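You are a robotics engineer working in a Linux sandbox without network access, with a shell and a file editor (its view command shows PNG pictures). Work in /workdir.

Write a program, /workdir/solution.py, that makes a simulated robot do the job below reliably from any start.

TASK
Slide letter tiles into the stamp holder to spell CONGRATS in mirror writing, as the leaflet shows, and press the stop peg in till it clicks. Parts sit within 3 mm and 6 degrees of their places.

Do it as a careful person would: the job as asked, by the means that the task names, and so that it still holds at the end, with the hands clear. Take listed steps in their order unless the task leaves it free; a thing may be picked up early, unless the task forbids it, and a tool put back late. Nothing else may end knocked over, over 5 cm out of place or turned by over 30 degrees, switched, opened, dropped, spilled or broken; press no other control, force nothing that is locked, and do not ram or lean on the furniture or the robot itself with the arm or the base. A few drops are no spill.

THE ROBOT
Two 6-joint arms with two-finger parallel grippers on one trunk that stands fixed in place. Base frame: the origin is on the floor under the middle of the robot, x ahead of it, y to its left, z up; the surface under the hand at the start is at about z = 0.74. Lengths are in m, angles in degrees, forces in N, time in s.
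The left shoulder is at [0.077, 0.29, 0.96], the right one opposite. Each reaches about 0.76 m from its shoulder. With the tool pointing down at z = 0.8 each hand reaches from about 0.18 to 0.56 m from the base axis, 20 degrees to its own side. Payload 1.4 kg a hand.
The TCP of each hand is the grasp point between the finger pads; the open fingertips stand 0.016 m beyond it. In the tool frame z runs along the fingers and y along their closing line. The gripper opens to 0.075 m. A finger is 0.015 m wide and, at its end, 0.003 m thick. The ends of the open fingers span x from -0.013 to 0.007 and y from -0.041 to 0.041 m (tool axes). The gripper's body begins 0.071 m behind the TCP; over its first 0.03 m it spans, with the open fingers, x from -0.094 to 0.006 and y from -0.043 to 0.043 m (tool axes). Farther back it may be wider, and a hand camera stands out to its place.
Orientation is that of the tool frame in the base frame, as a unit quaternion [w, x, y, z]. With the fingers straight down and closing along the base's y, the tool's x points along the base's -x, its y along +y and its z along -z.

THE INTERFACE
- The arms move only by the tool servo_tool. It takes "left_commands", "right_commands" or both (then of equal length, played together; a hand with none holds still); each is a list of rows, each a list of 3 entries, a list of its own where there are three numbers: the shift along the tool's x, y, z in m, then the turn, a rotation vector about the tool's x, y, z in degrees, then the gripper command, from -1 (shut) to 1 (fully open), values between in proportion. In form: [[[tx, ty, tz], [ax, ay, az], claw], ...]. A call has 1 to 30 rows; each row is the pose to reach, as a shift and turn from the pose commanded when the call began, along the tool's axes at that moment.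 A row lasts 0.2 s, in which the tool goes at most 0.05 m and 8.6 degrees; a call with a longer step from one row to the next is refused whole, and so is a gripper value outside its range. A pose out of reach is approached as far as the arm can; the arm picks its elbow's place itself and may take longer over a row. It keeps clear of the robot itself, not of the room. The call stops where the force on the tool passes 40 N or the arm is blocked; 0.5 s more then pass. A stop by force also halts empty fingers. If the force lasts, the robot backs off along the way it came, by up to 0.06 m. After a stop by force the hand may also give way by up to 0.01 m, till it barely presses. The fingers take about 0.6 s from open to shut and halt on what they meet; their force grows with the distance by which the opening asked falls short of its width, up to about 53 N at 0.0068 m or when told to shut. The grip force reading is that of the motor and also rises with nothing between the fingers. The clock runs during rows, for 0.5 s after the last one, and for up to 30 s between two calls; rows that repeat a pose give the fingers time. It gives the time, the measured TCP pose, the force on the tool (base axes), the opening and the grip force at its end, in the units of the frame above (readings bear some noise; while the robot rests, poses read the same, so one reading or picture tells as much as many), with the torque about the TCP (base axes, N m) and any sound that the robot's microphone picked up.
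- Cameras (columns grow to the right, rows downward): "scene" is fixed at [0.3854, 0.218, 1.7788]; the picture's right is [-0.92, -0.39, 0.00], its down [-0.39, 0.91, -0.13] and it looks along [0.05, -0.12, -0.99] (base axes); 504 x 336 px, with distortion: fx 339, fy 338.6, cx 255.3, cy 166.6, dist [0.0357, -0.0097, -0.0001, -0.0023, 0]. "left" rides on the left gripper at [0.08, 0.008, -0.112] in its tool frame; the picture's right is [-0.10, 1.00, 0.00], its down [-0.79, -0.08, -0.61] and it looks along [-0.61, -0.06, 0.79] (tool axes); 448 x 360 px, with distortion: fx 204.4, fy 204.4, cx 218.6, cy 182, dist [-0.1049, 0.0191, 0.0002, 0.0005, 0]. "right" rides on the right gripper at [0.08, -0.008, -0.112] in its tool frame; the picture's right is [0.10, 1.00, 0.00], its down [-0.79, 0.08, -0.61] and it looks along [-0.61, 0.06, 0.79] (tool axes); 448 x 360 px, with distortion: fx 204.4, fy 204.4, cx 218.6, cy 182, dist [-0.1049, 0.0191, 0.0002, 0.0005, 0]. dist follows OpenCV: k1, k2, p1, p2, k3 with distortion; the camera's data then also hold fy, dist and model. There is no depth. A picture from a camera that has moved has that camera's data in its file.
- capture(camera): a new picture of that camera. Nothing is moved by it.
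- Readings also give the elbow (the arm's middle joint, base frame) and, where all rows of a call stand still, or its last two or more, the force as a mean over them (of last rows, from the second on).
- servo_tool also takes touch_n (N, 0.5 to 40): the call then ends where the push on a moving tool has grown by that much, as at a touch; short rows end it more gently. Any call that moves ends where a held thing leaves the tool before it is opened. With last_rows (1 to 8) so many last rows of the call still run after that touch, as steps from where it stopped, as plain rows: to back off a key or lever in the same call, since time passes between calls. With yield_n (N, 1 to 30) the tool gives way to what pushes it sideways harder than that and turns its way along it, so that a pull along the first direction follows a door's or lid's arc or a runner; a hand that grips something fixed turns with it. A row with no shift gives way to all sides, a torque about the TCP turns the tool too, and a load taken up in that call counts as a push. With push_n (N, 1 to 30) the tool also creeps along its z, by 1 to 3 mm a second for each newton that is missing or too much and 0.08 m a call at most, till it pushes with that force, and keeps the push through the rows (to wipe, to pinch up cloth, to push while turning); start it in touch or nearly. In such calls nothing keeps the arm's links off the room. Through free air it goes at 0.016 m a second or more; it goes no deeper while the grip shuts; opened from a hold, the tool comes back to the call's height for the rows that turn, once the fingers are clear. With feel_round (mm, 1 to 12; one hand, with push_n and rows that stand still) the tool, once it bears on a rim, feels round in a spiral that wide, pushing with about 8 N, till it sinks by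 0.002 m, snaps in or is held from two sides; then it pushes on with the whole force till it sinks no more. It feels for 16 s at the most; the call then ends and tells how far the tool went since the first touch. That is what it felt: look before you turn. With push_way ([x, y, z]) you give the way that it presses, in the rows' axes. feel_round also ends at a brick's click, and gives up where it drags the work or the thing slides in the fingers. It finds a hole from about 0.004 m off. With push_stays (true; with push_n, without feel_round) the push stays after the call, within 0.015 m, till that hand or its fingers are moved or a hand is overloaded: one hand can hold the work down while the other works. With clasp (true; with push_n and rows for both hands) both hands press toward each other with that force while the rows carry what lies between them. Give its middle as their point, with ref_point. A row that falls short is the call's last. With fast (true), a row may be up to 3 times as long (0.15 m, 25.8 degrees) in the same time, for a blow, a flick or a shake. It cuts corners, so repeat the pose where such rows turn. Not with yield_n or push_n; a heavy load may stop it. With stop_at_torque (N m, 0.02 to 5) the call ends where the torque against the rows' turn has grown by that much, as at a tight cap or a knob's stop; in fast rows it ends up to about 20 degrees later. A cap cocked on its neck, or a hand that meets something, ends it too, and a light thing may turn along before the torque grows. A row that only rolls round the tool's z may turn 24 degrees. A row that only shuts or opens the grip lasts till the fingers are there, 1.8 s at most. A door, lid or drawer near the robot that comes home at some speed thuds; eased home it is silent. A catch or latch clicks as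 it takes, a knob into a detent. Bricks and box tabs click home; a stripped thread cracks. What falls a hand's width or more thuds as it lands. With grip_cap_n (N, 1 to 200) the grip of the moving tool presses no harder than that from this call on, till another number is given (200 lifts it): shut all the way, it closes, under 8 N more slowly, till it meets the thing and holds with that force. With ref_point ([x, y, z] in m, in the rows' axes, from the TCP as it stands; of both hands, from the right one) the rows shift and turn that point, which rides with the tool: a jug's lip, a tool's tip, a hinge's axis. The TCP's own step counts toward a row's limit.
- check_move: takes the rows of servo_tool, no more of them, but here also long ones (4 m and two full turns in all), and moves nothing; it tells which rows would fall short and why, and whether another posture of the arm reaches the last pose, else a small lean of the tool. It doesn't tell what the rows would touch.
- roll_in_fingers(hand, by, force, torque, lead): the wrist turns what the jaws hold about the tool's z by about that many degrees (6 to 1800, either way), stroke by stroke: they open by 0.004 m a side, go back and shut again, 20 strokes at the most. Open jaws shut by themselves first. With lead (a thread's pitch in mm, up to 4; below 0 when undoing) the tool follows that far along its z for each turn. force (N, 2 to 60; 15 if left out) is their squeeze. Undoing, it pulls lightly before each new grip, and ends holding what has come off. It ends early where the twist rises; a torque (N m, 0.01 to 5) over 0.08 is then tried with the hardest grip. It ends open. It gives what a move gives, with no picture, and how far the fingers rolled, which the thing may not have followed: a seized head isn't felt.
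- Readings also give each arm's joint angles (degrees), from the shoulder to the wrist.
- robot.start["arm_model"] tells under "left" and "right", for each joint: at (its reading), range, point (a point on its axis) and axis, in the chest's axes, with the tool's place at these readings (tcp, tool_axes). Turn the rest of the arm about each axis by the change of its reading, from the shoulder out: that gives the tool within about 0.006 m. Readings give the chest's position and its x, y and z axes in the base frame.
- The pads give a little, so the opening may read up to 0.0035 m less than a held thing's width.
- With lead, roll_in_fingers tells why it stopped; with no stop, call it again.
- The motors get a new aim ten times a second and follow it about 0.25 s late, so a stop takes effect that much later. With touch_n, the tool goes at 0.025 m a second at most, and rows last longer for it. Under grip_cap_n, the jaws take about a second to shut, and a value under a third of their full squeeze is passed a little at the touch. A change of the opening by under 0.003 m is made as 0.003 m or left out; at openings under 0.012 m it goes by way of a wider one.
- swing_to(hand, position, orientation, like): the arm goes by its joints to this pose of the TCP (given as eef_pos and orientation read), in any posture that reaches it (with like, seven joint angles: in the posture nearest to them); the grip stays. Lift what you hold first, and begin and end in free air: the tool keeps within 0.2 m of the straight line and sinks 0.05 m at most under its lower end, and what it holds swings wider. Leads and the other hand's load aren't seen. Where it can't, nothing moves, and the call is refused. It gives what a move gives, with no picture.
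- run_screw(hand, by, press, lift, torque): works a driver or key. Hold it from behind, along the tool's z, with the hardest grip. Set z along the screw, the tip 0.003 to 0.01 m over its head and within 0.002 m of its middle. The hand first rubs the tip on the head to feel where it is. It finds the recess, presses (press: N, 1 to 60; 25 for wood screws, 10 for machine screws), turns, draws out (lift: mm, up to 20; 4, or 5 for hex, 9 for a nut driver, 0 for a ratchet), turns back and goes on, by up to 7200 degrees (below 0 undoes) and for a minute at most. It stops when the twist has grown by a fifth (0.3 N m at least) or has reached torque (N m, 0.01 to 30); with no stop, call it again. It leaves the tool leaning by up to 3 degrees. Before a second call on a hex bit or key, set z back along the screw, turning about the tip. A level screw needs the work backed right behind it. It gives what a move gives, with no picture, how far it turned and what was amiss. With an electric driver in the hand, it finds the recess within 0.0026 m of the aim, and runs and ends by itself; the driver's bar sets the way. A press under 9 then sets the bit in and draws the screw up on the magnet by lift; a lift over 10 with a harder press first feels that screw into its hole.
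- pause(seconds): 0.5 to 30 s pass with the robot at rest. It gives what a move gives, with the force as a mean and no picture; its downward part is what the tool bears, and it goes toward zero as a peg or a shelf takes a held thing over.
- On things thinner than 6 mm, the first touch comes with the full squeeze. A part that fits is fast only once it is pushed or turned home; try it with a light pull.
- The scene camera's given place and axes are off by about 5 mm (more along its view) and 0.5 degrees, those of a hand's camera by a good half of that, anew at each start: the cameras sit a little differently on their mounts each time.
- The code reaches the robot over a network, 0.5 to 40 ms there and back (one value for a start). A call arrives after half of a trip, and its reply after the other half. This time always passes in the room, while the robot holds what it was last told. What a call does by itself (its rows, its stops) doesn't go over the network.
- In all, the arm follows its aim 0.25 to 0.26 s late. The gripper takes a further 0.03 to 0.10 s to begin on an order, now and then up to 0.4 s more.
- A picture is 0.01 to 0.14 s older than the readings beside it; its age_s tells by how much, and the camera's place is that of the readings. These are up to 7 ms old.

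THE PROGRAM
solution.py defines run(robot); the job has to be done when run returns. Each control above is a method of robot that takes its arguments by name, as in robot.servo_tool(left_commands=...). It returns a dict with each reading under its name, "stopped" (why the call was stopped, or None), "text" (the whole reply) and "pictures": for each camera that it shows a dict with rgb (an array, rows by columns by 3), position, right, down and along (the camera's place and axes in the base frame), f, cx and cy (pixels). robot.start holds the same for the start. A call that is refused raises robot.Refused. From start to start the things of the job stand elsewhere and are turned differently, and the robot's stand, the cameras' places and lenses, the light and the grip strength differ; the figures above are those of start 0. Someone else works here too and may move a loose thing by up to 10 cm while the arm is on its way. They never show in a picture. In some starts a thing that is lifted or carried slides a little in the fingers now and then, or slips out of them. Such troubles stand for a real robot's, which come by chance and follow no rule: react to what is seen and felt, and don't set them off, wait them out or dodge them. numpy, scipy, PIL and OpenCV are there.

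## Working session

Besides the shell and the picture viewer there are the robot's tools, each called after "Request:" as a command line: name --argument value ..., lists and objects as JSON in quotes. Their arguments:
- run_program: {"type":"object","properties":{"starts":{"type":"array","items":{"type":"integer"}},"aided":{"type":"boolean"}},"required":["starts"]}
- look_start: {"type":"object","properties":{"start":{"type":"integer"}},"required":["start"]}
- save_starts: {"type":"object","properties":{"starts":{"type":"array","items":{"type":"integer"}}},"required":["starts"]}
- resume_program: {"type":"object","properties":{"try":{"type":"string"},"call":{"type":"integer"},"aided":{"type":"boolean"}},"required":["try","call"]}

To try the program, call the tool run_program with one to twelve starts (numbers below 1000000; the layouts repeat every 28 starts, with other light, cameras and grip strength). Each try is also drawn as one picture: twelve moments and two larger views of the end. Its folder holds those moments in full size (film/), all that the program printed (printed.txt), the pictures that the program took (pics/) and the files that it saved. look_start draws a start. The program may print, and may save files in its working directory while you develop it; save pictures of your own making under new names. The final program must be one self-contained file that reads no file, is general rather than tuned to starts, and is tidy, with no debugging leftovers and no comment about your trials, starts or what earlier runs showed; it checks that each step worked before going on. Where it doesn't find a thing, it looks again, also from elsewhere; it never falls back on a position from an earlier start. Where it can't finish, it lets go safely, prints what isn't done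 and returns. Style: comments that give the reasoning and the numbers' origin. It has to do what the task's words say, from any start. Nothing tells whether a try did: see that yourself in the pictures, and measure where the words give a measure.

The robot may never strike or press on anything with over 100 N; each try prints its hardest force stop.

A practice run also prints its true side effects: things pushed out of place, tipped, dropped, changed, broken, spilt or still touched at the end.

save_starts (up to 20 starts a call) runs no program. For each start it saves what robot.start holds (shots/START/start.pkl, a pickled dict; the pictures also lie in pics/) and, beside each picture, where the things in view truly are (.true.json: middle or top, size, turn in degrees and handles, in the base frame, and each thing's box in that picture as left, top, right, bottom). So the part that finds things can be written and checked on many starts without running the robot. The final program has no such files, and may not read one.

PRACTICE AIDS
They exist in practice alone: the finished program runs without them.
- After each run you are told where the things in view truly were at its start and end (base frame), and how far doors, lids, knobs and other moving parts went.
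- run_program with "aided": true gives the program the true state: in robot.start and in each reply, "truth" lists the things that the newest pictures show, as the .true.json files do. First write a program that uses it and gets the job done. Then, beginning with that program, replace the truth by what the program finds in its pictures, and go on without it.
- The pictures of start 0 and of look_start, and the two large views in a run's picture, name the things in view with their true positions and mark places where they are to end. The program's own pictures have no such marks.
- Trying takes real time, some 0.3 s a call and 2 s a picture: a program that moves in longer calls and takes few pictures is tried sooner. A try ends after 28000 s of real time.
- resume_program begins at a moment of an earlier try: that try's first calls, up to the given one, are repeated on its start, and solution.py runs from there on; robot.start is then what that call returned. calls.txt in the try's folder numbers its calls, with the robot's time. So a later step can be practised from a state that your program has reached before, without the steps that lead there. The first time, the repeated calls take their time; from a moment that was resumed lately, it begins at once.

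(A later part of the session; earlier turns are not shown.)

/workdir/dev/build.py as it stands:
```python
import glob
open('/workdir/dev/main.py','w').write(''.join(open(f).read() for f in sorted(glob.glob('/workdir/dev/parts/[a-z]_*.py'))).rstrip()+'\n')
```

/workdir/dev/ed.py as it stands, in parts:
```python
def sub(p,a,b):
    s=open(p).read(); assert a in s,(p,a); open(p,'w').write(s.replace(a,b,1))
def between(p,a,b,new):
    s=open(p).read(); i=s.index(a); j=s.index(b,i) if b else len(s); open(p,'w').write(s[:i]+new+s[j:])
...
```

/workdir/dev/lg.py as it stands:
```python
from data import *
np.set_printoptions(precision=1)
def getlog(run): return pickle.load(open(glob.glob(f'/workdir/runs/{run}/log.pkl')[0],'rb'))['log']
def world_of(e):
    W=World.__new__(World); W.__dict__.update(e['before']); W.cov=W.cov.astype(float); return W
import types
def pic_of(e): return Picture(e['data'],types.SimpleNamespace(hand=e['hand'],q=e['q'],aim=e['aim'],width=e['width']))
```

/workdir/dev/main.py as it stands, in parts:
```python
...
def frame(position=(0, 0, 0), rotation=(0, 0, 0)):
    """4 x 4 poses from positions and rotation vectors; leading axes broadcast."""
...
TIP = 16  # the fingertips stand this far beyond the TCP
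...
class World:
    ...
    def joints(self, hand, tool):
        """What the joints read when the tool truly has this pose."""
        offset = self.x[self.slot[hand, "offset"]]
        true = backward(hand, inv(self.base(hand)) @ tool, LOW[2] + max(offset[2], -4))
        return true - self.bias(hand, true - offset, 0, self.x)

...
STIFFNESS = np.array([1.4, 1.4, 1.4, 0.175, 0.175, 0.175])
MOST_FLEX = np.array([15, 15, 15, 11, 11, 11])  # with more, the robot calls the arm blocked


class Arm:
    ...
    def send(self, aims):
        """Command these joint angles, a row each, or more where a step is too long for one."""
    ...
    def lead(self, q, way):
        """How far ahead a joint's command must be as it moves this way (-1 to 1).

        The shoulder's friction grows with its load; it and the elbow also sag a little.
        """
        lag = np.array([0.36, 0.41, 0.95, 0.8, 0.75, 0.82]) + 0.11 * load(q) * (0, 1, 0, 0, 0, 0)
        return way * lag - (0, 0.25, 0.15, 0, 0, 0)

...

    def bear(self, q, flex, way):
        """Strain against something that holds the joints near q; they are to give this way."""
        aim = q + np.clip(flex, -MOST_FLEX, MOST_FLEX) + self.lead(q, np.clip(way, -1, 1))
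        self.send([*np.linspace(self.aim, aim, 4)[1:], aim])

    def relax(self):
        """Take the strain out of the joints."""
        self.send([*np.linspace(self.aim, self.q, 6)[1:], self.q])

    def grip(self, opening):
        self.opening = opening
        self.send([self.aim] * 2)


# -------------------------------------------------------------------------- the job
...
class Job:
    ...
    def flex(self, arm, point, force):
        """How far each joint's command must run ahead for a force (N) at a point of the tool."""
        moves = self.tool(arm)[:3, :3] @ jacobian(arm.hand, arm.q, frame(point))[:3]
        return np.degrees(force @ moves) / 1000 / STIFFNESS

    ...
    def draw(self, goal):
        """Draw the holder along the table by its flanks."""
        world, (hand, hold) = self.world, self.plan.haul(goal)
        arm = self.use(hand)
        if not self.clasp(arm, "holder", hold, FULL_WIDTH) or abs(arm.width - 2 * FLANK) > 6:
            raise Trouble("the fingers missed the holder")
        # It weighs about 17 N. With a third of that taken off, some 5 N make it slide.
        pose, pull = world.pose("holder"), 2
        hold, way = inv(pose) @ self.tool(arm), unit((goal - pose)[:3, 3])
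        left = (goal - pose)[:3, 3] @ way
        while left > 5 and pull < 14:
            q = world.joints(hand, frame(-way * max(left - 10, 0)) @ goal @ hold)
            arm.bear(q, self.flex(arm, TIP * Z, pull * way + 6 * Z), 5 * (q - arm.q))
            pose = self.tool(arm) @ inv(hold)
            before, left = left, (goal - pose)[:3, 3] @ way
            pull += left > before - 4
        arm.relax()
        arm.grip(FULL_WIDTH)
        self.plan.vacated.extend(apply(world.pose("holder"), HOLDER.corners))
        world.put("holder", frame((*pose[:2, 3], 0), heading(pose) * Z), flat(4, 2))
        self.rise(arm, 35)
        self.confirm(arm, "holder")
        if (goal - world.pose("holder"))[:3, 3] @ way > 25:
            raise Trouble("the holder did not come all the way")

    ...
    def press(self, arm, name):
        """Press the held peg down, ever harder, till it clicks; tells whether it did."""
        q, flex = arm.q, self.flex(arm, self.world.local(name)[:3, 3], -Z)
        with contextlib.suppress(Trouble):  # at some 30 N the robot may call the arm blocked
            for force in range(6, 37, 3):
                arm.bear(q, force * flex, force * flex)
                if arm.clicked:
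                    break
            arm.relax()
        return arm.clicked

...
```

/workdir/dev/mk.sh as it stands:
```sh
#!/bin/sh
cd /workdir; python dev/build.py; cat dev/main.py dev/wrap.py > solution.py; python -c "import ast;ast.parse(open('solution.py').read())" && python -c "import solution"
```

```bash
cd /workdir && cat dev/parts/a_geom.py dev/parts/b_shapes.py; cat dev/ed.py; cat dev/wrap.py
```

```text
"""Set CONGRATS in mirror writing in the stamp holder and lock it with the stop peg.

The arms are soft and read their pose wrongly by degrees, while a tile fits the holder
with under 2 mm to spare. So one Kalman filter (World) learns the arms' errors and the
things' places together from the hand cameras, and every step is aimed, and afterwards
checked, by a picture.

Lengths are in mm and angles in degrees. The room frame is the base frame, but with
z counted from the table top.
"""
import contextlib
import itertools

import cv2
import numpy as np
from scipy import ndimage
from scipy.spatial import ConvexHull
from scipy.spatial.transform import Rotation

# ---------------------------------------------------------------------------- poses

X, Y, Z = np.eye(3)
TABLE = 740 * Z


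def frame(position=(0, 0, 0), rotation=(0, 0, 0)):
    """4 x 4 poses from positions and rotation vectors; leading axes broadcast."""
    p, r = np.broadcast_arrays(np.asarray(position, float), np.asarray(rotation, float))
    pose = np.zeros(p.shape[:-1] + (4, 4))
    turned = Rotation.from_rotvec(np.radians(r.reshape(-1, 3))).as_matrix()
    pose[..., :3, :3] = turned.reshape(p.shape + (3,))
    pose[..., :3, 3] = p
    pose[..., 3, 3] = 1
    return pose


def turn(axis, angle):
    return frame(rotation=np.multiply.outer(angle, axis))


def twist(pose):
    """The position and rotation vector of poses, as six numbers."""
    r = Rotation.from_matrix(pose[..., :3, :3].reshape(-1, 3, 3)).as_rotvec(degrees=True)
    return np.concatenate([pose[..., :3, 3], r.reshape(pose.shape[:-2] + (3,))], -1)


def apply(pose, points):
    """The points (n x 3) as each of the poses places them."""
    return points @ np.swapaxes(pose[..., :3, :3], -1, -2) + pose[..., None, :3, 3]


def heading(pose):
    return np.degrees(np.arctan2(pose[..., 1, 0], pose[..., 0, 0]))


def norm(v):
    return np.linalg.norm(v, axis=-1)


def unit(v):
    return v / np.maximum(norm(v), 1e-9)[..., None]


inv = np.linalg.inv


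def hanging(position, yaw, tilt=0, lean=0):
    """Tool poses with the fingers down and the camera looking towards yaw.

    tilt swings the fingertips towards yaw, about their closing line; lean sideways.
    """
    return frame(position) @ turn(Z, yaw) @ turn(-Y, tilt) @ turn(X, lean) @ turn(Y, 180)


# ----------------------------------------------------------------------- kinematics

# The chain of robot.start["arm_model"], restated with all joints at zero: turntable,
# shoulder, elbow, wrist pitch, wrist yaw, roll. The limits leave room for friction.
SIDE = {"left": 1, "right": -1}
LINKS = np.array([(0, 0, 0), (20, 0, 0), (0, 0, 264), (-60, 0, 245), (0, 0, 74), (0, 0, 0)])
AXES = np.array([Z, Y, Y, Y, X, Z])
TCP = np.array([44, 0, 166.3])
LOW = np.array([-100, -40, 21, -84, -60, -114])
HIGH = np.array([100, 112, 165, 84, 60, 114])
# Rough masses (kg) and mass centres of the links. Only their proportions count: what
# a given load does to a joint is learned on the way.
MASSES = np.array([0, 1.5, 1.0, 0.45, 0.4, 0.7])
CENTRES = np.array([(0, 0, 0), (0, 0, 132), (-30, 0, 122), (0, 0, 52), (0, 0, 0), (5, 0, 60)])


def shoulder(hand):
    return np.array([60, 300 * SIDE[hand], 220.0])


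def chain(hand, q):
    """The frames of the six joints and of the tool."""
    frames = [frame(shoulder(hand))]
    for link, axis, angle in zip(LINKS, AXES, np.moveaxis(q, -1, 0)):
        frames.append(frames[-1] @ frame(link, np.multiply.outer(angle, axis)))
    return np.stack(frames[1:] + [frames[-1] @ frame(TCP)], -3)


def forward(hand, q):
    return chain(hand, q)[..., -1, :, :]


def backward(hand, pose, straightest):
    """Elbow-up joint angles. With the elbow at its straightest, the pose may fall short."""
    wrist = pose[..., :3, 3] - pose[..., :3, :3] @ TCP - shoulder(hand)
    table = np.degrees(np.arctan2(wrist[..., 1], wrist[..., 0]))
    m = turn(-Z, table) @ pose
    pitch = np.arctan2(m[..., 0, 2], m[..., 2, 2]) % (2 * np.pi)
    out = norm(wrist[..., :2]) - LINKS[1, 0] - LINKS[4, 2] * np.sin(pitch)
    up = wrist[..., 2] - LINKS[4, 2] * np.cos(pitch)
    upper, fore = norm(LINKS[2:4])
    crank = np.arctan2(-LINKS[3, 0], LINKS[3, 2])
    bend = np.arccos(np.clip((out**2 + up**2 - upper**2 - fore**2) / (2 * upper * fore), -1, 1))
    bend = np.maximum(bend, np.radians(straightest) - crank)
    lift = np.arctan2(out, up) - np.arctan2(fore * np.sin(bend), upper + fore * np.cos(bend))
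    elbow = bend + crank
    yaw, roll = -np.arcsin(np.clip(m[..., 1, 2], -1, 1)), np.arctan2(m[..., 1, 0], m[..., 1, 1])
    return np.stack([table, *np.degrees([lift, elbow, pitch - lift - elbow, yaw, roll])], -1)


def slack(q):
    """How far the joint nearest to its limit is from it."""
    return np.minimum(q - LOW, HIGH - q).min(-1)


def load(q):
    """The torque (N m) that the arm's weight puts on each joint."""
    frames = chain("left", q)[..., :6, :3, :]
    centres = np.einsum("...jab,jb->...ja", frames[..., :3], CENTRES) + frames[..., 3]
    moment = np.flip(np.cumsum(np.flip(MASSES[:, None] * centres, -2), -2), -2)
    moment -= np.cumsum(MASSES[::-1])[::-1, None] * frames[..., 3]
    return np.einsum("...ja,...jab,jb->...j", np.cross(moment, -9.81e-3 * Z), frames[..., :3], AXES)


def jacobian(hand, q, point):
    """How a frame fixed to the tool moves, in its own axes, per degree of each joint."""
    poses = forward(hand, q + np.vstack([np.zeros(6), 0.01 * np.eye(6)])) @ point
    return twist(inv(poses[0]) @ poses[1:]).T / 0.01


def room(position):
    return 1000 * np.array(position) - TABLE


def read_joints(hand, reply):
    """The joint angles read to 0.1 degrees only, so the finer TCP reading is blended in."""
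    j, s = reply[hand + "_joint angles"], -SIDE[hand]
    q = np.array([s * j[0], j[1], j[3], j[4], s * (j[5] - 90), s * j[6]])
    tool = forward(hand, q)
    moves = tool[:3, :3] @ jacobian(hand, q, np.eye(4))[:3]
    miss = room(reply[hand + "_eef_pos"]) - tool[:3, 3]
    return q + moves.T @ np.linalg.solve(moves @ moves.T + 3 * np.eye(3), miss)


# --------------------------------------------------------------------------- shapes
# All sizes were measured in calibrated close-ups. Each thing's origin is the middle of
# its underside.


def combinations(*ranges):
    return np.array(list(itertools.product(*ranges)), float).T


def box(x0, x1, y0, y1, z0, z1):
    return combinations((x0, x1), (y0, y1), (z0, z1)).T


def level(outline, z):
    return np.array([(x, y, z) for x, y in outline], float)


def prism(outline, z0, z1):
    return np.vstack([level(outline, z0), level(outline, z1)])


def arc(x, y, rx, ry, start=0, end=360):
    angles = np.radians(np.linspace(start, end, round(abs(end - start) / 22.5) + 1))
    return [(x + rx * np.cos(a), y + ry * np.sin(a)) for a in angles]


def bevelled(x, y):
    """A rectangle's closed outline, with 1 mm off its corners."""
    side = [(x, 1 - y), (x, y - 1), (x - 1, y), (1 - x, y)]
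    return side + [(-a, -b) for a, b in side] + side[:1]


def wires(outline, z0, z1):
    """All edges of the prism over a closed outline."""
    low, high = level(outline, z0), level(outline, z1)
    return [low, high, *zip(low[1:], high[1:])]


def pieces(lines, length):
    """Cut polylines into pieces of about this length; gives their middles and spans."""
    middles, spans = [], []
    for a, b in (pair for line in lines for pair in zip(line, line[1:])):
        a, span = np.array(a, float), np.subtract(b, a)
        n = max(1, round(norm(span) / length))
        middles += [a + span * (i + 0.5) / n for i in range(n)]
        spans += [span / n] * n
    return np.array(middles), np.array(spans)


class Solid:
    """A union of convex parts, each given by its corners."""

    def __init__(self, *parts):
        faces = [np.unique(ConvexHull(part).equations.round(5), axis=0) for part in parts]
        self.corners = np.vstack(parts)
        self.faces = np.vstack(faces)
        self.firsts = np.cumsum([0] + [len(f) for f in faces[:-1]])

    def heights(self, points):
        return points @ self.faces[:, :3].T + self.faces[:, 3]

    def distance(self, points):
        """Negative inside; outside never more than the true distance."""
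        batches = np.array_split(points.reshape(-1, 3), points.size // 9000 + 1)  # to spare memory
        gaps = [np.maximum.reduceat(self.heights(p), self.firsts, -1).min(-1) for p in batches]
        return np.concatenate(gaps).reshape(points.shape[:-1])

    def entry(self, eye, points, swell=0.0):
        """Where the rays from the eye (0) through the points (1) enter; inf if never."""
        a, b = self.heights(eye) - swell, self.heights(points) - swell
        t = a / np.where(a == b, -1e-9, a - b)
        enter = np.maximum.reduceat(np.where(a > b, t, -np.inf), self.firsts, -1)
        leave = np.minimum.reduceat(np.where(a > b, np.inf, t), self.firsts, -1)
        return np.where((enter < leave) & (leave > 0), enter, np.inf).min(-1)


# A tile is a pink cube on a foot that stands out along y, with a dark letter on top.
HALF, TILE_TOP, FOOT_Y, FOOT_TOP, LETTER_Z = 11, 20.4, 16, 3.4, 21.75
BODY, FOOT = bevelled(HALF, HALF), bevelled(HALF, FOOT_Y)
TILE_EDGES = pieces(wires(BODY, 0.3, TILE_TOP) + wires(FOOT, 0.3, FOOT_TOP), 5)
TILE_RIM = pieces([level(BODY, TILE_TOP)], 5)
TILE = Solid(np.vstack([prism(BODY, 0.3, TILE_TOP), TILE_RIM[0]]), prism(FOOT, 0.3, FOOT_TOP))
# The middle lines of the letters, mirrored as on the tiles, upright along y. E and Y
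# are spare tiles: they are known so as not to be taken for others.
STROKE = 2.6
HALF_S = [(-5.4, 5.3), (-3, 7.1), (0, 7.6), (3.2, 7.1), (5.8, 5), (6.2, 2.6), (4.2, 0.5), (0, 0)]
GLYPHS = {
    "S": [HALF_S, [(-x, -y) for x, y in HALF_S]],
    "T": [[(-6.6, 7.4), (6.6, 7.4)], [(0, 7.4), (0, -7.4)]],
    "A": [[(-7, -7.4), (-0.4, 7.4), (0.4, 7.4), (7, -7.4)], [(-5, -3.3), (5, -3.3)]],
    "R": [[(5.3, -7.4), (5.3, 7.5), *arc(-1.5, 3.6, 4.2, 3.9, 90, 270), (5.3, -0.3)],
          [(-1, -1), (-6, -7.4)]],
    "G": [[*arc(0.3, 0, 6.7, 7.5, 135, -178), (-0.2, -0.3)]],
    "N": [[(-6, 7.4), (-6, -7.4)], [(-5.3, -7.4), (5.3, 7.4)], [(6, 7.4), (6, -7.4)]],
    "O": [arc(0, 0, 6.7, 7.5)],
    "C": [arc(-0.3, 0, 6.7, 7.5, -135, 135)],
    "E": [[(-5, 7.5), (5.3, 7.5), (5.3, -7.5), (-5, -7.5)], [(5.3, 0), (-3.3, 0)]],
    "Y": [[(-6.3, 7.4), (0, -0.5), (6.3, 7.4)], [(0, -0.5), (0, -7.4)]],
}
GLYPH_LINES = {letter: pieces([level(line, LETTER_Z) for line in lines], 3)
               for letter, lines in GLYPHS.items()}
REVERSIBLE = "SNO"  # these look the same upside down
WORD = "CONGRATS"[::-1]  # the leaflet's order: the S goes in first, to the closed end

# The holder is a T slot along x, closed at -x. At +x its lips are cut away, which leaves
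# a flared bay for loading, with the peg's hole in its floor.
END, FLANK, FLOOR, WALL_TOP, LIP_TOP = 111, 29, 14, 18.1, 21
STOP, SLOT, LIP_END, THROAT, MOUTH, HOLE = -101.2, 11.7, 73.1, 16.4, 18.5, 87.1
LIP = [(STOP, SLOT), (67.6, SLOT), (LIP_END, 14.5), (LIP_END, FLANK), (-END, FLANK)]
WALL = [(LIP_END, FLANK), (LIP_END, THROAT), (END, MOUTH), (END, FLANK), (LIP_END, FLANK)]
MIRROR = np.array([1, -1, 1])
HALF_PARTS = [prism(LIP, WALL_TOP, LIP_TOP), prism(WALL, 0, WALL_TOP),
              box(-END, LIP_END, THROAT, FLANK, 0, WALL_TOP)]
HALF_LINES = [level([(STOP, 0), *LIP, (-END, 0)], LIP_TOP), level(LIP[:2], WALL_TOP),
              level(WALL, WALL_TOP), level([*WALL[1:3], (END, 0)], FLOOR),
              level([(-END, 0), (-END, FLANK), (END, FLANK), (END, 0)], 0),
              level([(STOP, 0), (STOP, SLOT)], FLOOR), prism([(END, MOUTH)], FLOOR, WALL_TOP),
              prism([(END, FLANK)], 0, WALL_TOP), prism([(-END, FLANK)], 0, LIP_TOP)]
HOLDER = Solid(box(-END, END, -FLANK, FLANK, 0, FLOOR), box(-END, STOP, -FLANK, FLANK, 0, LIP_TOP),
               *HALF_PARTS, *(part * MIRROR for part in HALF_PARTS))
HOLDER_EDGES = pieces([*HALF_LINES, *(line * MIRROR for line in HALF_LINES),
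                       level(arc(HOLE, 0, 5.5, 5.5), FLOOR)], 9)

PLACES = {name: -90 + 21.9 * i for i, name in enumerate(WORD)}  # shoulder to shoulder
ROW = Solid(box(-END, END, -HALF, HALF, FLOOR, FLOOR + TILE_TOP))  # the room for tiles

# The peg is a teal knob on a pin; it stands in a wooden block as high as the holder's floor.
PIN, KNOB, PEG_TOP = 8, 11, 29
PEG = Solid(prism(arc(0, 0, KNOB, KNOB), PIN, PEG_TOP), prism(arc(0, 0, 4, 4), 0, PIN))
PEG_EDGES = pieces(wires(arc(0, 0, KNOB, KNOB), PIN, PEG_TOP), 6)
BLOCK = Solid(prism(arc(0, 0, 29, 29), 0, FLOOR))  # 40 mm square, turned any way

SOLIDS = {"holder": HOLDER, "peg": PEG, **dict.fromkeys(GLYPHS, TILE)}
EDGES = {"holder": HOLDER_EDGES, "peg": PEG_EDGES, **dict.fromkeys(GLYPHS, TILE_EDGES)}

CORE = combinations((-7, 0, 7), (-7, 0, 7), (11, 17)).T  # well inside a tile, and the knob too

PINCH = 14 * Z  # about where the jaws hold a thing
TIP = 16  # the fingertips stand this far beyond the TCP
FULL_WIDTH = 75


def finger(width):
    """A wedge that thickens outwards and away from the camera, in tool axes."""
    y = width / 2
    return np.vstack([box(-4, 6, y, y + 3, TIP, TIP), box(-55, 6, y, y + 28, -60, -60)])


def ribs(width, count):
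    """This many points along each long edge of both fingers."""
    points = np.linspace(*np.split(finger(width), 2), count).reshape(-1, 3)
    return np.unique(np.vstack([points, points * MIRROR]), axis=0)


def gripper(width):
    """The fingers at this opening, their slides, the body and its motor."""
    y = width / 2 + 30
    return [finger(width), finger(width) * MIRROR, box(-60, 6, -y, y, -72, -58),
            box(-94, 6, -43, 43, -102, -68), box(-76, -12, -32, 32, -200, -100)]


# The plate that the arms stand on overhangs the table and hides what lies near it.
PLATE = Solid(box(-200, 182, -600, 600, 60, 107))
CAMERA = Rotation.from_rotvec([0, -0.65, 0]).apply(box(-17, 17, -26, 26, -17, 17)) + (88, 0, -122)


def sub(p,a,b):
    s=open(p).read(); assert a in s,(p,a); open(p,'w').write(s.replace(a,b,1))
def between(p,a,b,new):
    s=open(p).read(); i=s.index(a); j=s.index(b,i) if b else len(s); open(p,'w').write(s[:i]+new+s[j:])
A,B,C,D,E,F,G=('/workdir/dev/parts/%s.py'%n for n in 'a_geom b_shapes c_picture d_world e_plan f_arm g_job'.split())

# ======== development wrapper: logs everything, never steers
import pickle as _pk, copy as _cp, time as _tm, traceback as _tb, sys as _sys
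np.set_printoptions(suppress=True, precision=1, linewidth=200)
_LOG = []; _OUT = open('trace.txt', 'w')
def _say(*a): print(*a, file=_OUT, flush=True)
def _truths(tr):
    T = {}
    for t in tr or ():
        n = t['name']; n = n[7].upper() if 'tile' in n else {'stamp holder': 'holder', 'teal stop peg': 'peg'}.get(n, n)
        if n: T[n] = (np.array(t['centre']) * 1e3 - TABLE, t.get('yaw', 0), t.get('tilt', 0), t.get('foot_top_z', [0])[0] * 1e3 - 740)
    return T
class _Robot:
    def __init__(s, r): s.r = r; s.start = r.start; s.Refused = r.Refused; s.n = 0; s.T = {}; s.T0 = {}; s.data = None
    def __getattr__(s, k):
        def f(**kw):
            s.n += 1; r = getattr(s.r, k)(**kw)
            if k == 'capture': s.T.update(_truths(r.get('truth'))); s.T0 = {**s.T, **s.T0}; s.data = r['pictures'][kw['camera']]
            else:
                extra = [l for l in r['text'].split('\n') if not l.startswith(('time', 'left_', 'right_', 'chest', 'head pan', 'left joints', 'right joints', 'stops so far'))]
                if extra: _say('  call', s.n, k, extra)
                _LOG.append(dict(n=s.n, kind=k, reply={a: b for a, b in r.items() if a not in ('pictures', 'truth')}, kw=kw))
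            return r
        return f
_snap = Job.snap
def _snap2(s, arm):
    W = s.world; before = _cp.deepcopy(W.__dict__ | {'lines': None, 'tried': None}); before['cov'] = before['cov'].astype(np.float32)
    out = _snap(s, arm); R = s.robot; f = _sys._getframe(1)
    while f.f_code.co_name in ('confirm', 'felt'): f = f.f_back
    name = f.f_locals.get('name')
    _LOG.append(dict(n=R.n, kind='snap', before=before, data=R.data, hand=arm.hand, q=arm.q, aim=arm.aim, width=arm.width, T=dict(R.T), where=f.f_code.co_name, name=name))
    msg = f'{R.n:4d} {f.f_code.co_name} {arm.hand[0]} {name or ""} w{arm.width:.1f} '
    if name in W.places and 'holder' in W.places and W.carrier(name) in ('room', 'holder', arm.hand):
        P = W.pose(name, s.tool(arm))
        msg += f'share {out.get(name, -1):.2f} h {out.get("holder", -1):.2f} '
        msg += f'inhand {twist(inv(s.tool(arm)) @ P)[:3]} ' if f.f_code.co_name == 'take' else f'est {twist(inv(W.pose("holder")) @ P)} '
        if name in R.T and 'holder' in R.T:
            h, t = R.T['holder'], R.T[name]
            msg += f'true {apply(turn(Z, -h[1]), (t[0] - h[0])[None])[0][:2]} z{t[3]:.0f} yaw{(t[1] - h[1] + 180) % 360 - 180:.0f} tilt{t[2]:.0f}'
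    if f.f_code.co_name != 'survey': _say(msg, 'F', np.array(arm.reply[arm.hand + '_contact_force']), 'strain', arm.aim - arm.q)
    return out
Job.snap = _snap2
_sv = Job.survey
def _sv2(s):
    _say('== survey [] at call', s.robot.n); _sv(s)
    _say('   wall', 0, s.plan.wall[0] * 100, s.plan.wall[1], 'missing', set(SOLIDS) - set(s.world.places))
Job.survey = _sv2
def _step(k):
    g = getattr(Job, k)
    def f(s, *a, **kw):
        _say(f'== {k} {[x for x in a if isinstance(x, str)]} at call {s.robot.n}')
        try: return g(s, *a, **kw)
        except Trouble as e: _say('!! trouble', e) if not getattr(e, 'said', 0) else 0; e.said = 1; raise
    setattr(Job, k, f)
for _k in ('take', 'seat', 'slide', 'stand_down', 'drag', 'recover', 'search', 'draw', 'press', 'put_back'):
    if hasattr(Job, _k): _step(_k)
_run = run
def run(robot):
    t0 = _tm.process_time(); R = _Robot(robot)
    try: _run(R)
    except Exception: _say(_tb.format_exc()); print(_tb.format_exc()[-600:])
    _say('end', {n: (R.T[n][0] - t[0]).round().tolist() for n, t in R.T0.items() if n not in (*WORD, 'peg') and norm(R.T[n][0] - t[0]) > 2})
    _say('cpu', round(_tm.process_time() - t0), 'calls', R.n)
    _pk.dump(dict(log=_LOG, start={k: v for k, v in robot.start.items()}), open('log.pkl', 'wb'))
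```

```bash
cd /workdir/dev && cp -r parts parts_035 && python - <<'E'
from ed import *
sub(F,'''MOST_FLEX = np.array([15, 15, 15, 11, 11, 11])  # with more, the robot calls the arm blocked
''','')
between(F,'    def bear(self','    def relax','''    def bear(self, q, flexes, way):
        """Strain, a row each, against what holds the joints near q; they are to give this way."""
        self.send(q + flexes + self.lead(q, np.clip(way, -1, 1)))

''')
sub(G,'''        while left > 5 and pull < 14:
            q = world.joints(hand, frame(-way * max(left - 10, 0)) @ goal @ hold)
            arm.bear(q, self.flex(arm, TIP * Z, pull * way + 6 * Z), 5 * (q - arm.q))
''','''        while left > 5 and pull < 13:
            q = world.joints(hand, frame(-way * max(left - 10, 0)) @ goal @ hold)
            arm.bear(q, self.flex(arm, TIP * Z, pull * way + 6 * Z), 5 * (q - arm.q))
''')
E
grep -n "bear" parts/*.py; cat sm.sh; ls /workdir/tries 2>/dev/null | tail -20; ls /workdir
```

```text
parts/e_plan.py:55:    flank that overhangs the tile bears on its top edge and tends to ride up over it.
parts/f_arm.py:95:    def bear(self, q, flexes, way):
parts/g_job.py:202:            arm.bear(q, self.flex(arm, TIP * Z, pull * way + 6 * Z), 5 * (q - arm.q))
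parts/g_job.py:365:                arm.bear(q, force * flex, force * flex)
#!/bin/sh
# summary of runs: troubles with the snap before each
for r in /workdir/runs/$1*; do echo "#### ${r##*/} $(grep '^==' $r/trace.txt | sed "s/== //; s/ at call.*//; s/[][']//g" | awk '{k=substr($1,1,2); if($2!=p&&$2!=""){printf " %s:",$2;p=$2}; if(k=="ta")k="t"; if($1=="seat")k="s"; if(k=="sl")k="p"; if($1=="draw")k="H"; printf "%s,", k}' | cut -c1-330)"; grep -v '^==' $r/trace.txt | awk '/^!!/{print substr(prev,1,140) " <<" substr($0,11,40)} /^  call/{if(c++<4)print substr($0,1,150)} /Error|^cpu|^end|Refused/{if(!/^!!/)print substr($0,1,150)} /^ *[0-9]/{prev=$0; sub(/ F \[.*/,"",prev); gsub(/  +/," ",prev)}' | awk '{if(n++<16||/^cpu|^end/)print}' | sed 's/ is not where it should be/ ?/; s/ of its place//'; done
dev
pics
runs
shots
solution.py
start0
```

```bash
cd /workdir/dev && python - <<'E'
from ed import *
between(F,'    def bear(self','    def relax','''    def bear(self, q, flex, way):
        """Strain against something that holds the joints near q; they are to give this way."""
        aim = q + flex + self.lead(q, np.clip(way, -1, 1))
        self.send([*np.linspace(self.aim, aim, 4)[1:], aim])

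    def thrust(self, q, flex, force):
        """Bear with this force for a moment, given the flex per newton, and ease off to 5 N.

        Left to stand, so long a lead of the command would count as the arm being blocked.
        """
        forces = np.interp(range(1, 13), (0, 5, 8, 12), (5, force, force, 5))
        self.send(q + np.outer(forces, flex) + self.lead(q, np.clip(10 * flex, -1, 1)))

''')
sub(G,'''        with contextlib.suppress(Trouble):  # at some 30 N the robot may call the arm blocked
            for force in range(6, 37, 3):
                arm.bear(q, force * flex, force * flex)
''','''        with contextlib.suppress(Trouble):  # the robot stops the arm at a reading of 40 N
            for force in range(9, 37, 3):
                arm.thrust(q, flex, force)
''')
E
sh mk.sh; rm -f /workdir/trace.txt; sed -n '/at call 4[0-9][0-9]/,$p' /workdir/runs/035_start91/trace.txt | cut -c1-210 | sed 's/  */ /g' | head -90
```

```text
== recover [] at call 405
 410 recover l w54.3 F [ 0.1 0.3 -0.6] strain [ 0.1 -0.1 -0. 0.1 0.1 0. ]
== slide ['R'] at call 410
 413 slide l R w54.3 share 0.81 h 0.89 est [-18.7 -0.3 14. 0. 0. -1.4] F [-1.5 1.5 0.1] strain [ 0.2 -0. -0.3 0.3 0.5 -0.5]
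 425 slide l R w54.3 share 0.86 h 0.94 est [-23.9 0.2 14. 0. 0. -0.2] F [-4.8 1. -1.4] strain [ 0. 0.2 -0.4 0.6 -0.2 -0. ]
 427 slide l R w54.3 share 0.86 h 0.94 est [-23.7 0.2 14. 0. 0. -0.6] F [-4.9 1.3 -0.9] strain [ 0. 0.2 -0.4 0.6 -0.2 -0. ]
== take ['G'] at call 427
 430 approach l G w54.3 share 0.97 h 0.83 est [-144. -100.1 0. 0. 0. -50.5] F [ 0.3 0.9 -1.2] strain [-0.2 -0.6 0.1 -0.8 0.7 0.5]
 434 approach l G w54.3 share 0.98 h 0.77 est [-144.1 -100.1 0. 0. 0. -50.5] F [ 0.3 -0.1 1. ] strain [ 0.2 1.1 0.9 -1.1 0.9 -0.2]
 438 take l G w21.0 share 0.89 h 0.90 inhand [ 9.8 0.1 24.2] F [-0.7 0.7 -2.4] strain [-0.2 -1.6 -1.2 1.4 -0.3 0.2]
== seat ['G'] at call 438
 441 seat l G w21.0 share 0.97 h 0.90 est [103.2 -3.8 46.2 -0. 0.4 -0.6] F [ 2. -0.7 0.1] strain [ 0.2 -0.3 0.7 -0.7 -0.2 -0.3]
 445 seat l G w21.0 share 0.86 h 0.85 est [106.1 -3. 17.6 -0.3 -0.1 0. ] F [ 5.6 -2.4 4.3] strain [ 0.2 0.5 1.9 -0.7 -0.2 -0.2]
 call 453 servo_tool ['stopped in row 5 (left hand): the force on the tool passed its limit at 40 N (the readings are from after the stop); the commanded pose is now the measured one']
!! trouble stopped in row 5 (left hand): the force on the tool passed its limit at 40 N (the readings are from after the stop); the commanded pose is now the measured one
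== recover [] at call 453
 460 recover l G w21.0 share 0.84 h 0.70 est [82.5 -5.2 22.1 -2.2 5.7 -0.1] F [-3.3 1.6 -0.8] strain [ 0. -0.5 -0.5 0.5 0. -0. ]
== seat ['G'] at call 460
 463 seat l G w21.0 share 0.92 h 0.82 est [95.5 2. 22.9 -0.1 3. 0.2] F [ 5.1 -2.3 -0.8] strain [-0.1 -1.6 0.1 -0.9 -0. -0. ]
 466 seat l G w21.0 share 0.90 h 0.81 est [101.5 2.3 18.4 0.1 1. 0.2] F [ 8.3 -3.2 -1. ] strain [-0.2 -2.5 1.2 -1.5 0.7 -0.5]
 476 seat l G w21.0 share 0.95 h 0.81 est [106.1 0.1 28.5 0.1 -0.3 -0.7] F [ 2.6 -1. -1.1] strain [-0.2 -1.4 -0.4 0.6 0.7 0.6]
 481 seat l G w21.0 share 0.92 h 0.86 est [104.2 -0.5 25. 0.1 0.1 -1.1] F [-3.2 2. -2.1] strain [-0.2 -1.3 -1.1 0.9 0.5 0.8]
 489 seat l G w21.0 share 0.87 h 0.78 est [103.7 -0.1 21.3 0.1 0.4 -0.1] F [ 7.4 -2.5 -1.6] strain [-0.1 -1.6 0.8 -1.2 -0.5 0.8]
 492 seat l G w21.0 share 0.85 h 0.83 est [106.6 -0.7 14. -0.2 -0.4 -0.2] F [ 2.4 -0.3 5.3] strain [ 0. 1.4 1.5 -0.7 0.2 -0.4]
 496 let_go l G w38.1 share 0.89 h 0.88 est [106.7 -0.6 14. 0. 0. -0.7] F [-0.9 0.1 -3. ] strain [-0.1 -2.2 -1.3 1. -0.1 0.2]
== slide ['G'] at call 496
 499 slide l G w54.0 share 0.81 h 0.85 est [106.7 -0.6 14. 0. 0. -0. ] F [ 2.3 -0.7 -0.1] strain [-0.2 -0.5 0. -0.6 -0.8 -0.1]
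 518 slide l G w54.0 share 1.00 h 0.96 est [-3.1 -0.3 14. 0. 0. -0.4] F [0.4 0.3 0. ] strain [-0.2 0.2 -0.7 0.8 -0.6 0.6]
 520 slide l G w54.0 share 1.00 h 0.96 est [-3.2 -0.3 14. 0. 0. -0.9] F [ 0.6 -0.7 0.5] strain [-0.2 0.2 -0.7 0.8 -0.6 0.5]
== take ['N'] at call 520
 523 approach l N w54.0 share 0.97 h -1.00 est [ -38.8 -301.5 0. 0. 0. 70.5] F [ 3.6 -2.1 0.1] strain [-0.2 -0.3 0.7 0.1 1. 0.4]
 529 approach l N w54.0 share 0.83 h -1.00 est [ -38.8 -301.5 0. 0. 0. 70.5] F [-3.3 1.6 1.3] strain [ 0. 1.3 -0.4 -0.4 -0.8 0.3]
 call 531 servo_tool ['stopped in row 3 (left hand): the force on the tool passed its limit at 40 N (the readings are from after the stop); the commanded pose is now the measured one']
!! trouble stopped in row 3 (left hand): the force on the tool passed its limit at 40 N (the readings are from after the stop); the commanded pose is now the measured one
== recover [] at call 531
 536 recover l w54.0 F [ 2. -2.2 -0.5] strain [-0. -0.2 -0.1 0.2 0. 0. ]
== take ['N'] at call 536
 539 approach l N w54.0 share 0.98 h -1.00 est [ -38.8 -301.6 0. 0. 0. 70.5] F [ 5.9 -4.1 -0.7] strain [-0.2 -1.2 -0.2 -0.3 -0.6 -0.2]
 543 approach l N w54.0 share 0.86 h -1.00 est [ -38.8 -301.6 0. 0. 0. 70.5] F [ 0.7 -1.2 1.7] strain [-0.1 1.1 0.8 -0.9 -0.1 -0.1]
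 546 approach l N w54.0 share 0.91 h -1.00 est [ -38.8 -301.5 0. 0. 0. 70.5] F [-6.2 5.1 0.1] strain [-0. 1.2 -1.1 0.7 -0.1 0.7]
 550 take l N w21.0 share 0.95 h -1.00 inhand [ 9.1 -0.1 24.8] F [ 0.2 0.3 -1.3] strain [ 0.1 -2. -1.3 0.9 0.1 -0. ]
== seat ['N'] at call 550
 553 seat l N w21.0 share 0.97 h 0.91 est [100.8 -4.4 38.3 1.6 0.2 179.1] F [ 3.3 -1.7 0.2] strain [ 0.2 -0.7 0.1 -0.5 -0.3 -0.7]
 556 seat l N w21.0 share 0.95 h 0.80 est [104.7 -3.5 17.9 0.4 0.3 179.7] F [ 4.1 -1.3 4. ] strain [ 0.3 0.7 1.7 -1.2 -0.8 -0.7]
 566 seat l N w21.0 share 0.84 h 0.93 est [101.9 -1.3 14. 1. 0.3 179.1] F [0.9 0.7 1.3] strain [-0.4 0.5 0.2 -0.6 0.7 0.6]
 573 seat l N w21.0 share 0.76 h 0.81 est [102.8 0. 18.4 0.9 -0.7 179.5] F [2.7 0.2 0.4] strain [-0.3 0.6 0.9 -1.2 -0.5 0.4]
 583 seat l N w21.0 share 0.97 h 0.85 est [105.9 -0.2 30.8 -0.2 -1.3 179.4] F [-7.7 4.1 0.6] strain [-0.2 1.2 -1.2 0.9 -0.4 1. ]
 594 seat l N w21.0 share 0.93 h 0.83 est [106.1 -1.6 13.8 -0.9 -0.1 179.9] F [ 7.8 -3.6 1.5] strain [ 0.1 -0.9 0.5 -0.3 0.6 -0.8]
 598 let_go l N w38.1 share 0.98 h 0.87 est [105.2 -1.4 14. 0. 0. 179.7] F [ 3. -2.1 -1.4] strain [-0. -2.2 -0.7 1.4 -0.1 0.1]
== slide ['N'] at call 598
 601 slide l N w54.0 share 1.00 h 0.93 est [104.8 -1.4 14. 0. 0. 179.7] F [ 0.3 0.1 -0.1] strain [ 0.1 -0.4 -0.3 -0.8 0.1 -0.2]
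 619 slide l N w54.3 share 1.00 h 0.93 est [18.8 0.7 14. 0. 0. 0.4] F [-0.5 1.2 -0.4] strain [-0.2 -0.1 -0.2 0.6 -0.5 0.5]
 621 slide l N w54.3 share 1.00 h 0.96 est [18.9 0.9 14. 0. 0. 0.6] F [-0.7 1.9 -0.1] strain [-0.2 -0.1 -0.1 0.6 -0.5 0.5]
== take ['O'] at call 621
 624 approach l O w54.3 share 1.00 h -1.00 est [ 19. -382.4 0. 0. 0. 161.5] F [-1.8 2.4 0.5] strain [-0.2 0.3 -0.7 -0.4 -0. -0.5]
 628 approach l O w54.3 share 0.93 h -1.00 est [ 19. -382.4 0. 0. 0. 161.4] F [0.2 0.8 1.3] strain [ 0. 1.7 0.3 -1.1 0.2 -0.4]
 631 approach l O w54.3 share 0.93 h -1.00 est [ 19. -382.4 0. 0. 0. 161.4] F [-0.2 0.1 2. ] strain [ 0.1 1.7 0.6 -0.8 0.2 -0.6]
 635 take l O w21.0 share 0.92 h -1.00 inhand [11.6 -0.1 22.2] F [-0.9 0.1 -2.9] strain [-0. -2.3 -0.9 0.7 0.1 0.2]
== seat ['O'] at call 635
 639 seat l O w21.0 share 0.90 h 0.86 est [ 107. -1.2 45.8 0.5 0.5 -179.9] F [ 0.5 -0.8 0.1] strain [ 0.1 -0.3 0.1 0.3 0.3 -0. ]
 642 seat l O w21.0 share 0.95 h 0.89 est [103.2 -2.4 23.4 0.7 -0.1 179.9] F [-0.2 -0.1 2.1] strain [ 0.3 1.7 0.9 -1.3 0.7 0.2]
 646 seat l O w21.0 share 0.95 h 0.85 est [103. 0.1 20.4 0.6 -0.8 179.7] F [-1.3 -0.1 0.7] strain [ 0.4 1.5 0.7 -1.2 0.7 0.8]
 649 seat l O w21.0 share 0.87 h 0.89 est [ 103.4 -0.3 13.8 -0.7 0.3 -179.9] F [-1.7 0. 3.7] strain [-0. 1.7 0.9 -1.3 0.9 -0.9]
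 653 let_go l O w38.1 share 0.95 h 0.90 est [ 103.3 1.6 14. -0. -0. -178.4] F [-1.2 -1.1 -2.3] strain [ 0. -2.6 -0.9 0.8 -0.2 0.1]
== slide ['O'] at call 653
 656 slide l O w54.0 share 0.96 h 0.88 est [ 103.4 1.8 14. -0. -0. -177.6] F [-1.8 1.7 1.8] strain [-0.2 1.7 0.4 -1.1 -0.7 -0.1]
 670 slide l O w53.8 share 0.92 h 0.98 est [40.7 0.3 14. 0. 0. -0.1] F [-0.4 1.2 -0.3] strain [-0.3 -0. -0.4 0.7 -0.6 0.6]
 672 slide l O w53.8 share 0.96 h 0.95 est [40.8 0.3 14. 0. 0. -0.6] F [-0.5 2.1 -0.6] strain [-0.3 -0. -0.4 0.7 -0.6 0.6]
== take ['C'] at call 672
 675 approach l C w53.8 share 1.00 h -1.00 est [-153.3 -300.9 0. 0. 0. -53.4] F [1.3 0.1 1.9] strain [-0.4 1.1 0.7 -1.2 0.2 -0.6]
 679 approach l C w53.8 share 0.93 h -1.00 est [-153.3 -300.9 0. 0. 0. -53.5] F [ 0.3 -1.5 2.5] strain [ 0.3 1.2 0.7 -1.2 1. 0.2]
 683 take l C w21.0 share 0.90 h -1.00 inhand [11. 0. 23.4] F [-0.9 -0.2 -3. ] strain [-0.1 -1.5 -1.3 1.2 -0.2 0.2]
== seat ['C'] at call 683
 686 seat l C w21.0 share 0.87 h 0.89 est [108.2 -3. 48.6 0. -1. -0.6] F [-0.7 -0.5 0. ] strain [ 0.1 0.1 -0.3 0.6 -0.4 -0.1]
 689 seat l C w21.0 share 0.89 h 0.94 est [101. -4. 19.6 -0.2 0.7 -0.3] F [-1.6 1.5 2. ] strain [ 0.2 1.7 0.2 -1. -0.7 -0.3]
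 698 seat l C w21.0 share 0.90 h 0.97 est [102.4 0.5 20.7 -0.2 0.4 -0. ] F [-7.6 2. 1.3] strain [ 0.3 1.3 -0.2 -1.7 0.7 0.7]
 701 seat l C w21.0 share 0.77 h 0.91 est [104.5 0.1 15.5 -0.3 -0.3 0.1] F [ 1.4 -0.1 2.5] strain [-0.3 1.8 0.7 -1. -0.7 -0.1]
 705 let_go l C w38.1 share 0.98 h 0.81 est [104.9 -0. 14. 0. 0. -1.1] F [ 1.7 -1.5 -2.8] strain [ 0.2 -2.4 -1.4 1.4 0.2 -0.1]
== slide ['C'] at call 705
 708 slide l C w54.0 share 0.79 h 0.71 est [105.3 -0.1 14. 0. 0. -0.7] F [ 1.2 -0.6 1.6] strain [-0.1 1.6 0. -0.6 -0.7 -0.2]
 720 slide l C w54.3 share 0.95 h 0.96 est [63. 0.2 14. 0. 0. -0.2] F [-0.1 -0.5 -0.7] strain [-0.2 0. -0.6 0.8 -0.5 0.6]
 722 slide l C w54.3 share 1.00 h 0.96 est [63. 0.2 14. 0. 0. -0.6] F [-0.7 0.7 0.1] strain [-0.2 0. -0.6 0.8 -0.5 0.6]
== take ['peg'] at call 722
 726 approach l peg w54.3 share 1.00 h -1.00 est [ -44.2 -492.3 6. 0. 0. 30.7] F [-1.2 3.8 -1.2] strain [-0.1 -0.3 0.3 -0.1 0.2 0.1]
 730 approach l peg w54.3 share 1.00 h -1.00 est [ -44.2 -492.3 6. 0. 0. 30.7] F [ 0.5 -0.2 3. ] strain [ 0.1 1.6 1. -1.2 0.5 0.1]
 734 take l peg w20.4 share 1.00 h -1.00 inhand [16.2 0.1 33.8] F [ 1.3 -2. -1.5] strain [-0. -2. -0.9 1.2 0. 0.1]
== seat ['peg'] at call 734
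 738 seat l peg w20.2 share 1.00 h 0.96 est [86.9 -4.1 34.1 -0.2 1.1 -0.5] F [ 2.2 -0.5 1.6] strain [ 0.1 1. 0.9 -1.3 -0.1 -0.2]
 741 seat l peg w20.2 share 0.86 h 0.85 est [89.2 -3.7 14.3 -0.2 0.6 -0.1] F [ 1.6 -0.7 1.3] strain [ 0.4 1.2 1.1 -1.5 -0.4 -0.5]
 751 seat l peg w20.2 share 1.00 h 0.93 est [90.3 0.6 26.9 -0.6 0.4 0.8] F [ 4.5 -1.8 -1.5] strain [ 0.3 -2.3 0.2 0.2 -0.4 -0.6]
```

```bash
cd /workdir/dev && cat t21.py; python t21.py 035_start91 442 454 | cut -c1-220; python t21.py 035_start91 523 532 | cut -c1-220; cat t31.py t9.py
```

```text
from lg import *
run,a,b=sys.argv[1],int(sys.argv[2]),int(sys.argv[3])
for e in getlog(run):
    if a<=e['n']<=b and e['kind']!='snap':
        h='left' if any('left' in k for k in e['kw']) or e['kw'].get('hand')=='left' else 'right'
        r=e['reply']; q=read_joints(h,r)
        print(e['n'],e['kind'][:5],h[0],r['time'],room(r[h+'_eef_pos']),'q',q,'F',np.array(r[h+'_contact_force']),'T',r[h+'_wrist_torque'],'w',r[h+'_grip_width'],r.get('heard',''),r['stopped'] or '')
442 servo l 734.6 [653.7  64.2  52.1] q [-20.7  75.4  32.2  34.8   5.9   9. ] F [ 5.6 -1.8  5.8] T [0.01, 0.21, -0.02] w 0.021  
443 pause r 735.6 [ 299.3 -341.8  385.1] q [-10.  -15.3  85.3  79.7  -0.    0.2] F [-0.3 -0.3  0. ] T [0.02, 0.01, -0.06] w 0.0378  
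444 pause r 736.6 [ 299.3 -341.8  385.1] q [-10.  -15.3  85.3  79.7  -0.    0.2] F [0.5 0.  0.8] T [-0.03, 0.01, -0.04] w 0.0378  
446 servo l 738.3 [657.2  66.5  60.7] q [-20.5  75.2  31.1  35.6   5.9   9.4] F [-1.2  0.1 -0.5] T [-0.06, -0.06, 0.04] w 0.021  
447 servo l 739.8 [649.4  70.   48.3] q [-20.4  75.8  31.7  36.8   6.    9.8] F [ 5.3 -2.7  1.4] T [-0.03, 0.08, 0.02] w 0.021  
448 servo l 741.3 [659.4  66.7  70.7] q [-20.4  75.5  28.4  37.7   5.9  10. ] F [ 0.6 -0.7  0.1] T [-0.03, 0.02, 0.03] w 0.021  
449 servo l 742.9 [653.9  69.2  48.5] q [-20.3  76.   31.7  35.5   6.    9.4] F [-3.4  0.9 -0.3] T [0.04, 0.01, -0.05] w 0.021  
450 servo l 744.4 [656.2  68.   64.1] q [-20.3  75.4  29.6  37.4   5.9   8.7] F [-3.4  1.3  0.8] T [-0.01, -0.07, -0.08] w 0.021  
451 servo l 745.9 [652.4  69.4  48.9] q [-20.3  76.4  30.6  36.7   6.    8.7] F [ 3.5 -1.5  0.7] T [0.01, 0.02, -0.04] w 0.021  
452 servo l 747.4 [653.1  69.6  59.4] q [-20.3  75.4  30.4  37.5   6.    8.7] F [-5.5  2.6  0. ] T [-0.05, -0.05, -0.03] w 0.021  
453 servo l 749.3 [652.4  67.3  48. ] q [-20.4  76.3  31.   36.1   6.6   9.3] F [ 6.  -2.6  3.8] T [0.08, 0.02, 0.05] w 0.021  stopped in row 5 (left hand): the force on the tool passed its limit at 40 N (the readings ar
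454 pause r 750.3 [ 299.3 -341.8  385. ] q [ -9.9 -15.3  85.3  79.8   0.1   0.3] F [-0.3 -0.3 -0.2] T [0.0, -0.01, -0.02] w 0.0378  
524 servo l 855.6 [ 374.6 -118.    49.9] q [-44.8  74.5  32.   77.3  40.6  98.8] F [ 1.9 -0.7  0.4] T [0.09, -0.02, 0.04] w 0.054  
525 servo l 857.1 [ 380.3 -126.2   63.5] q [-45.   73.   32.   75.8  40.6  98. ] F [ 7.5 -4.8 -0.8] T [0.04, -0.01, -0.01] w 0.054  
526 servo l 858.7 [ 378.7 -125.    65.4] q [-45.   72.4  32.6  76.   40.7  98. ] F [-1.3  2.3 -0.6] T [-0.02, -0.08, -0.01] w 0.054  
527 servo l 861.4 [ 375.6 -120.2   23.4] q [-44.9  75.5  36.   71.5  40.6  98.4] F [-3.   2.8  1.9] T [-0.01, 0.05, 0.03] w 0.054  
528 pause r 862.4 [ 299.3 -341.8  385. ] q [ -9.9 -15.4  85.4  79.7   0.1   0.2] F [0.4 0.  0.3] T [0.0, -0.03, -0.03] w 0.0378  
530 servo l 864.1 [ 380.1 -122.4   32.7] q [-44.8  75.3  34.1  72.5  40.1  98.4] F [-6.9  5.5  0.4] T [-0.05, -0.01, 0.05] w 0.054  
531 servo l 865.2 [ 376.3 -120.4   24. ] q [-44.9  75.6  35.7  71.6  40.3  98.4] F [-6.   5.4  1. ] T [-0.05, -0.04, 0.03] w 0.054  stopped in row 3 (left hand): the force on the tool passed its limit at 40 N (the readin
532 pause r 866.2 [ 299.3 -341.8  385. ] q [ -9.9 -15.4  85.4  79.7   0.1   0.2] F [ 0.5 -0.5 -0.4] T [0.01, 0.02, -0.02] w 0.0378  
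from t9 import *
np.set_printoptions(precision=0)
import multiprocessing as mp
def angles(t):
    z=t[:3,2]; return 'tilt%.0f'%np.degrees(np.arccos(-z[2]))
def one(s):
    W,T,P=true_world(s); out=[]; t0=time.time()
    h0=P.hardship(T['holder']); d=P.handier(); out.append('H%.1f'%h0)
    if d is not None: out.append(f'DRAW {(d-T["holder"])[:2,3]} H{P.hardship(d):.1f} {time.time()-t0:.0f}s'); P.vacated.extend(apply(T['holder'],HOLDER.corners)); W.put('holder',d,flat(1,1))
    H=W.pose('holder')
    for i,n in enumerate([*WORD,'peg']):
        if n not in T: continue
        g=P.grip(n)
        if not g:
            try:
                way=P.way_in(n); h,t=P.poise(n,T[n][:3,3]+LETTER_Z*Z-4*unit(way),way); o=f'{n} drag {h[0]} {way[:2]} {angles(t)} blind{P.blind(h,np.array([t,t@BACK]),n).any()}'; P.overlook(h,W.joints(h,t),n)
                W.put(n,frame(way)@T[n],flat(1,1)); o+=' ok' if P.grip(n) else ' AGAIN'
            except Trouble as e: o=str(e)+'!!!'
            out.append(o)
        elif np.isinf(P.seating(g[0],n,g[1][None])).all(): out.append(n+' via')
        P.vacated.append(T[n][:3,3])
        if n!='peg':
            W.put(n,frame((SET_X,0,FLOOR)),flat(1,1),'holder')
            if i in (0,7):
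                h,pu=P.push(n); k=np.argmin(np.abs(PUSHERS[0]-pu).sum((1,2))); y,t,l=combinations(range(0, 360, 15), range(-30, 46, 15), range(-30, 31, 15))[:,k]
            W.put(n,frame((PLACES[n],0,FLOOR)),flat(1,1),'holder')
            if i in (0,7):
                q=W.joints(h,raised(W.pose(n)@pu,35)); spot=W.pose(n)[:3,3]+PINCH; t1=time.time(); tl=P.overlook(h,q,n); ray=(tl@W.lens(h))[:3,3]-spot
                0 if PUSHERS[1][k]<1.2 else out.append(f'{n} push {h[0]} {y:.0f},{t:.0f},{l:.0f} c{PUSHERS[1][k]:.1f} look el{np.degrees(np.arcsin(unit(ray)[2])):.0f} d{norm(ray):.0f} dq{norm(W.joints(h,tl)-q):.0f}')
        elif g:
            c=P.seating(g[0],n,g[1][None])[:,0]; t=P.seats(n)[c.argmin()]@g[1]
            out.append('peg %s %s yaw %.0f tilt %.0f cost %.1f gap %.1f %.0fs'%(g[0][0],'',heading(t@turn(Y,180)),np.degrees(np.arcsin((t@turn(Y,180))[2,0])),c.min(),P.clearance((H@t)[None],22,skip=['peg','holder'])[0],time.time()-t0))
    if d is not None: out.append('back '+str([bool(P.haul(frame(k*unit((d-T['holder'])[:3,3]))@T['holder'])) for k in (0,15,30)]))
    return f'{s} '+' | '.join(out)
with mp.Pool(4) as p:
    for o in p.map(one,[int(a) for a in sys.argv[1:]] or range(28)): print(o)
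from data import *
import lay,json
from t3 import start_of
WALLS={1:617,4:754,7:609,8:661,10:665,13:657,16:765,18:715,20:829,22:669,9:666,12:623}
def true_world(s):
    W=World(start_of(f'start{s}')); T=truths(lay.truth(s).values())
    for n,p in T.items(): W.put(n,p,flat(1,1))
    P=Planner(W); P.wall=(np.array([1,1,0])/2**.5,WALLS.get(s,2000)); return W,T,P
if __name__=='__main__':
  PU,PC=pushers()
  for s in map(int,sys.argv[1:]) if sys.argv[1:] else range(28):
    W,T,P=true_world(s); out=[]; t0=time.time()
    for i,n in enumerate([*WORD,'peg']):
        if n not in T: continue
        G,c=grips(n); pick={h:P.cost(h,T[n]@G,NARROW,[n])+c for h in SIDE}; seat={h:P.seating(h,n,G).min(0) for h in SIDE}
        d=min((pick[h]+seat[h]).min() for h in SIDE); pk=min(pick[h].min() for h in SIDE); st=min((seat[h]+c).min() for h in SIDE)
        o=n+(' %.0f'%d if np.isfinite(d) else ' via' if np.isfinite(pk) else ' FAR')+('' if np.isfinite(st) else ' NOSEAT')
        if n!='peg':
            P.vacated.append(T[n][:3,3]); W.put(n,frame((PLACES[n],0,FLOOR)),flat(1,1),'holder')
            if i in (0,7):
                pc=min((PC+np.max([P.cost(h,T['holder']@frame((x,0,FLOOR))@PU,0,[n,'holder']) for x in (SET_X+RUN_UP,PLACES[n])],0)).min() for h in SIDE); o+=' push %.1f'%pc
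        out.append(o)
    print(s,' | '.join(out))
```

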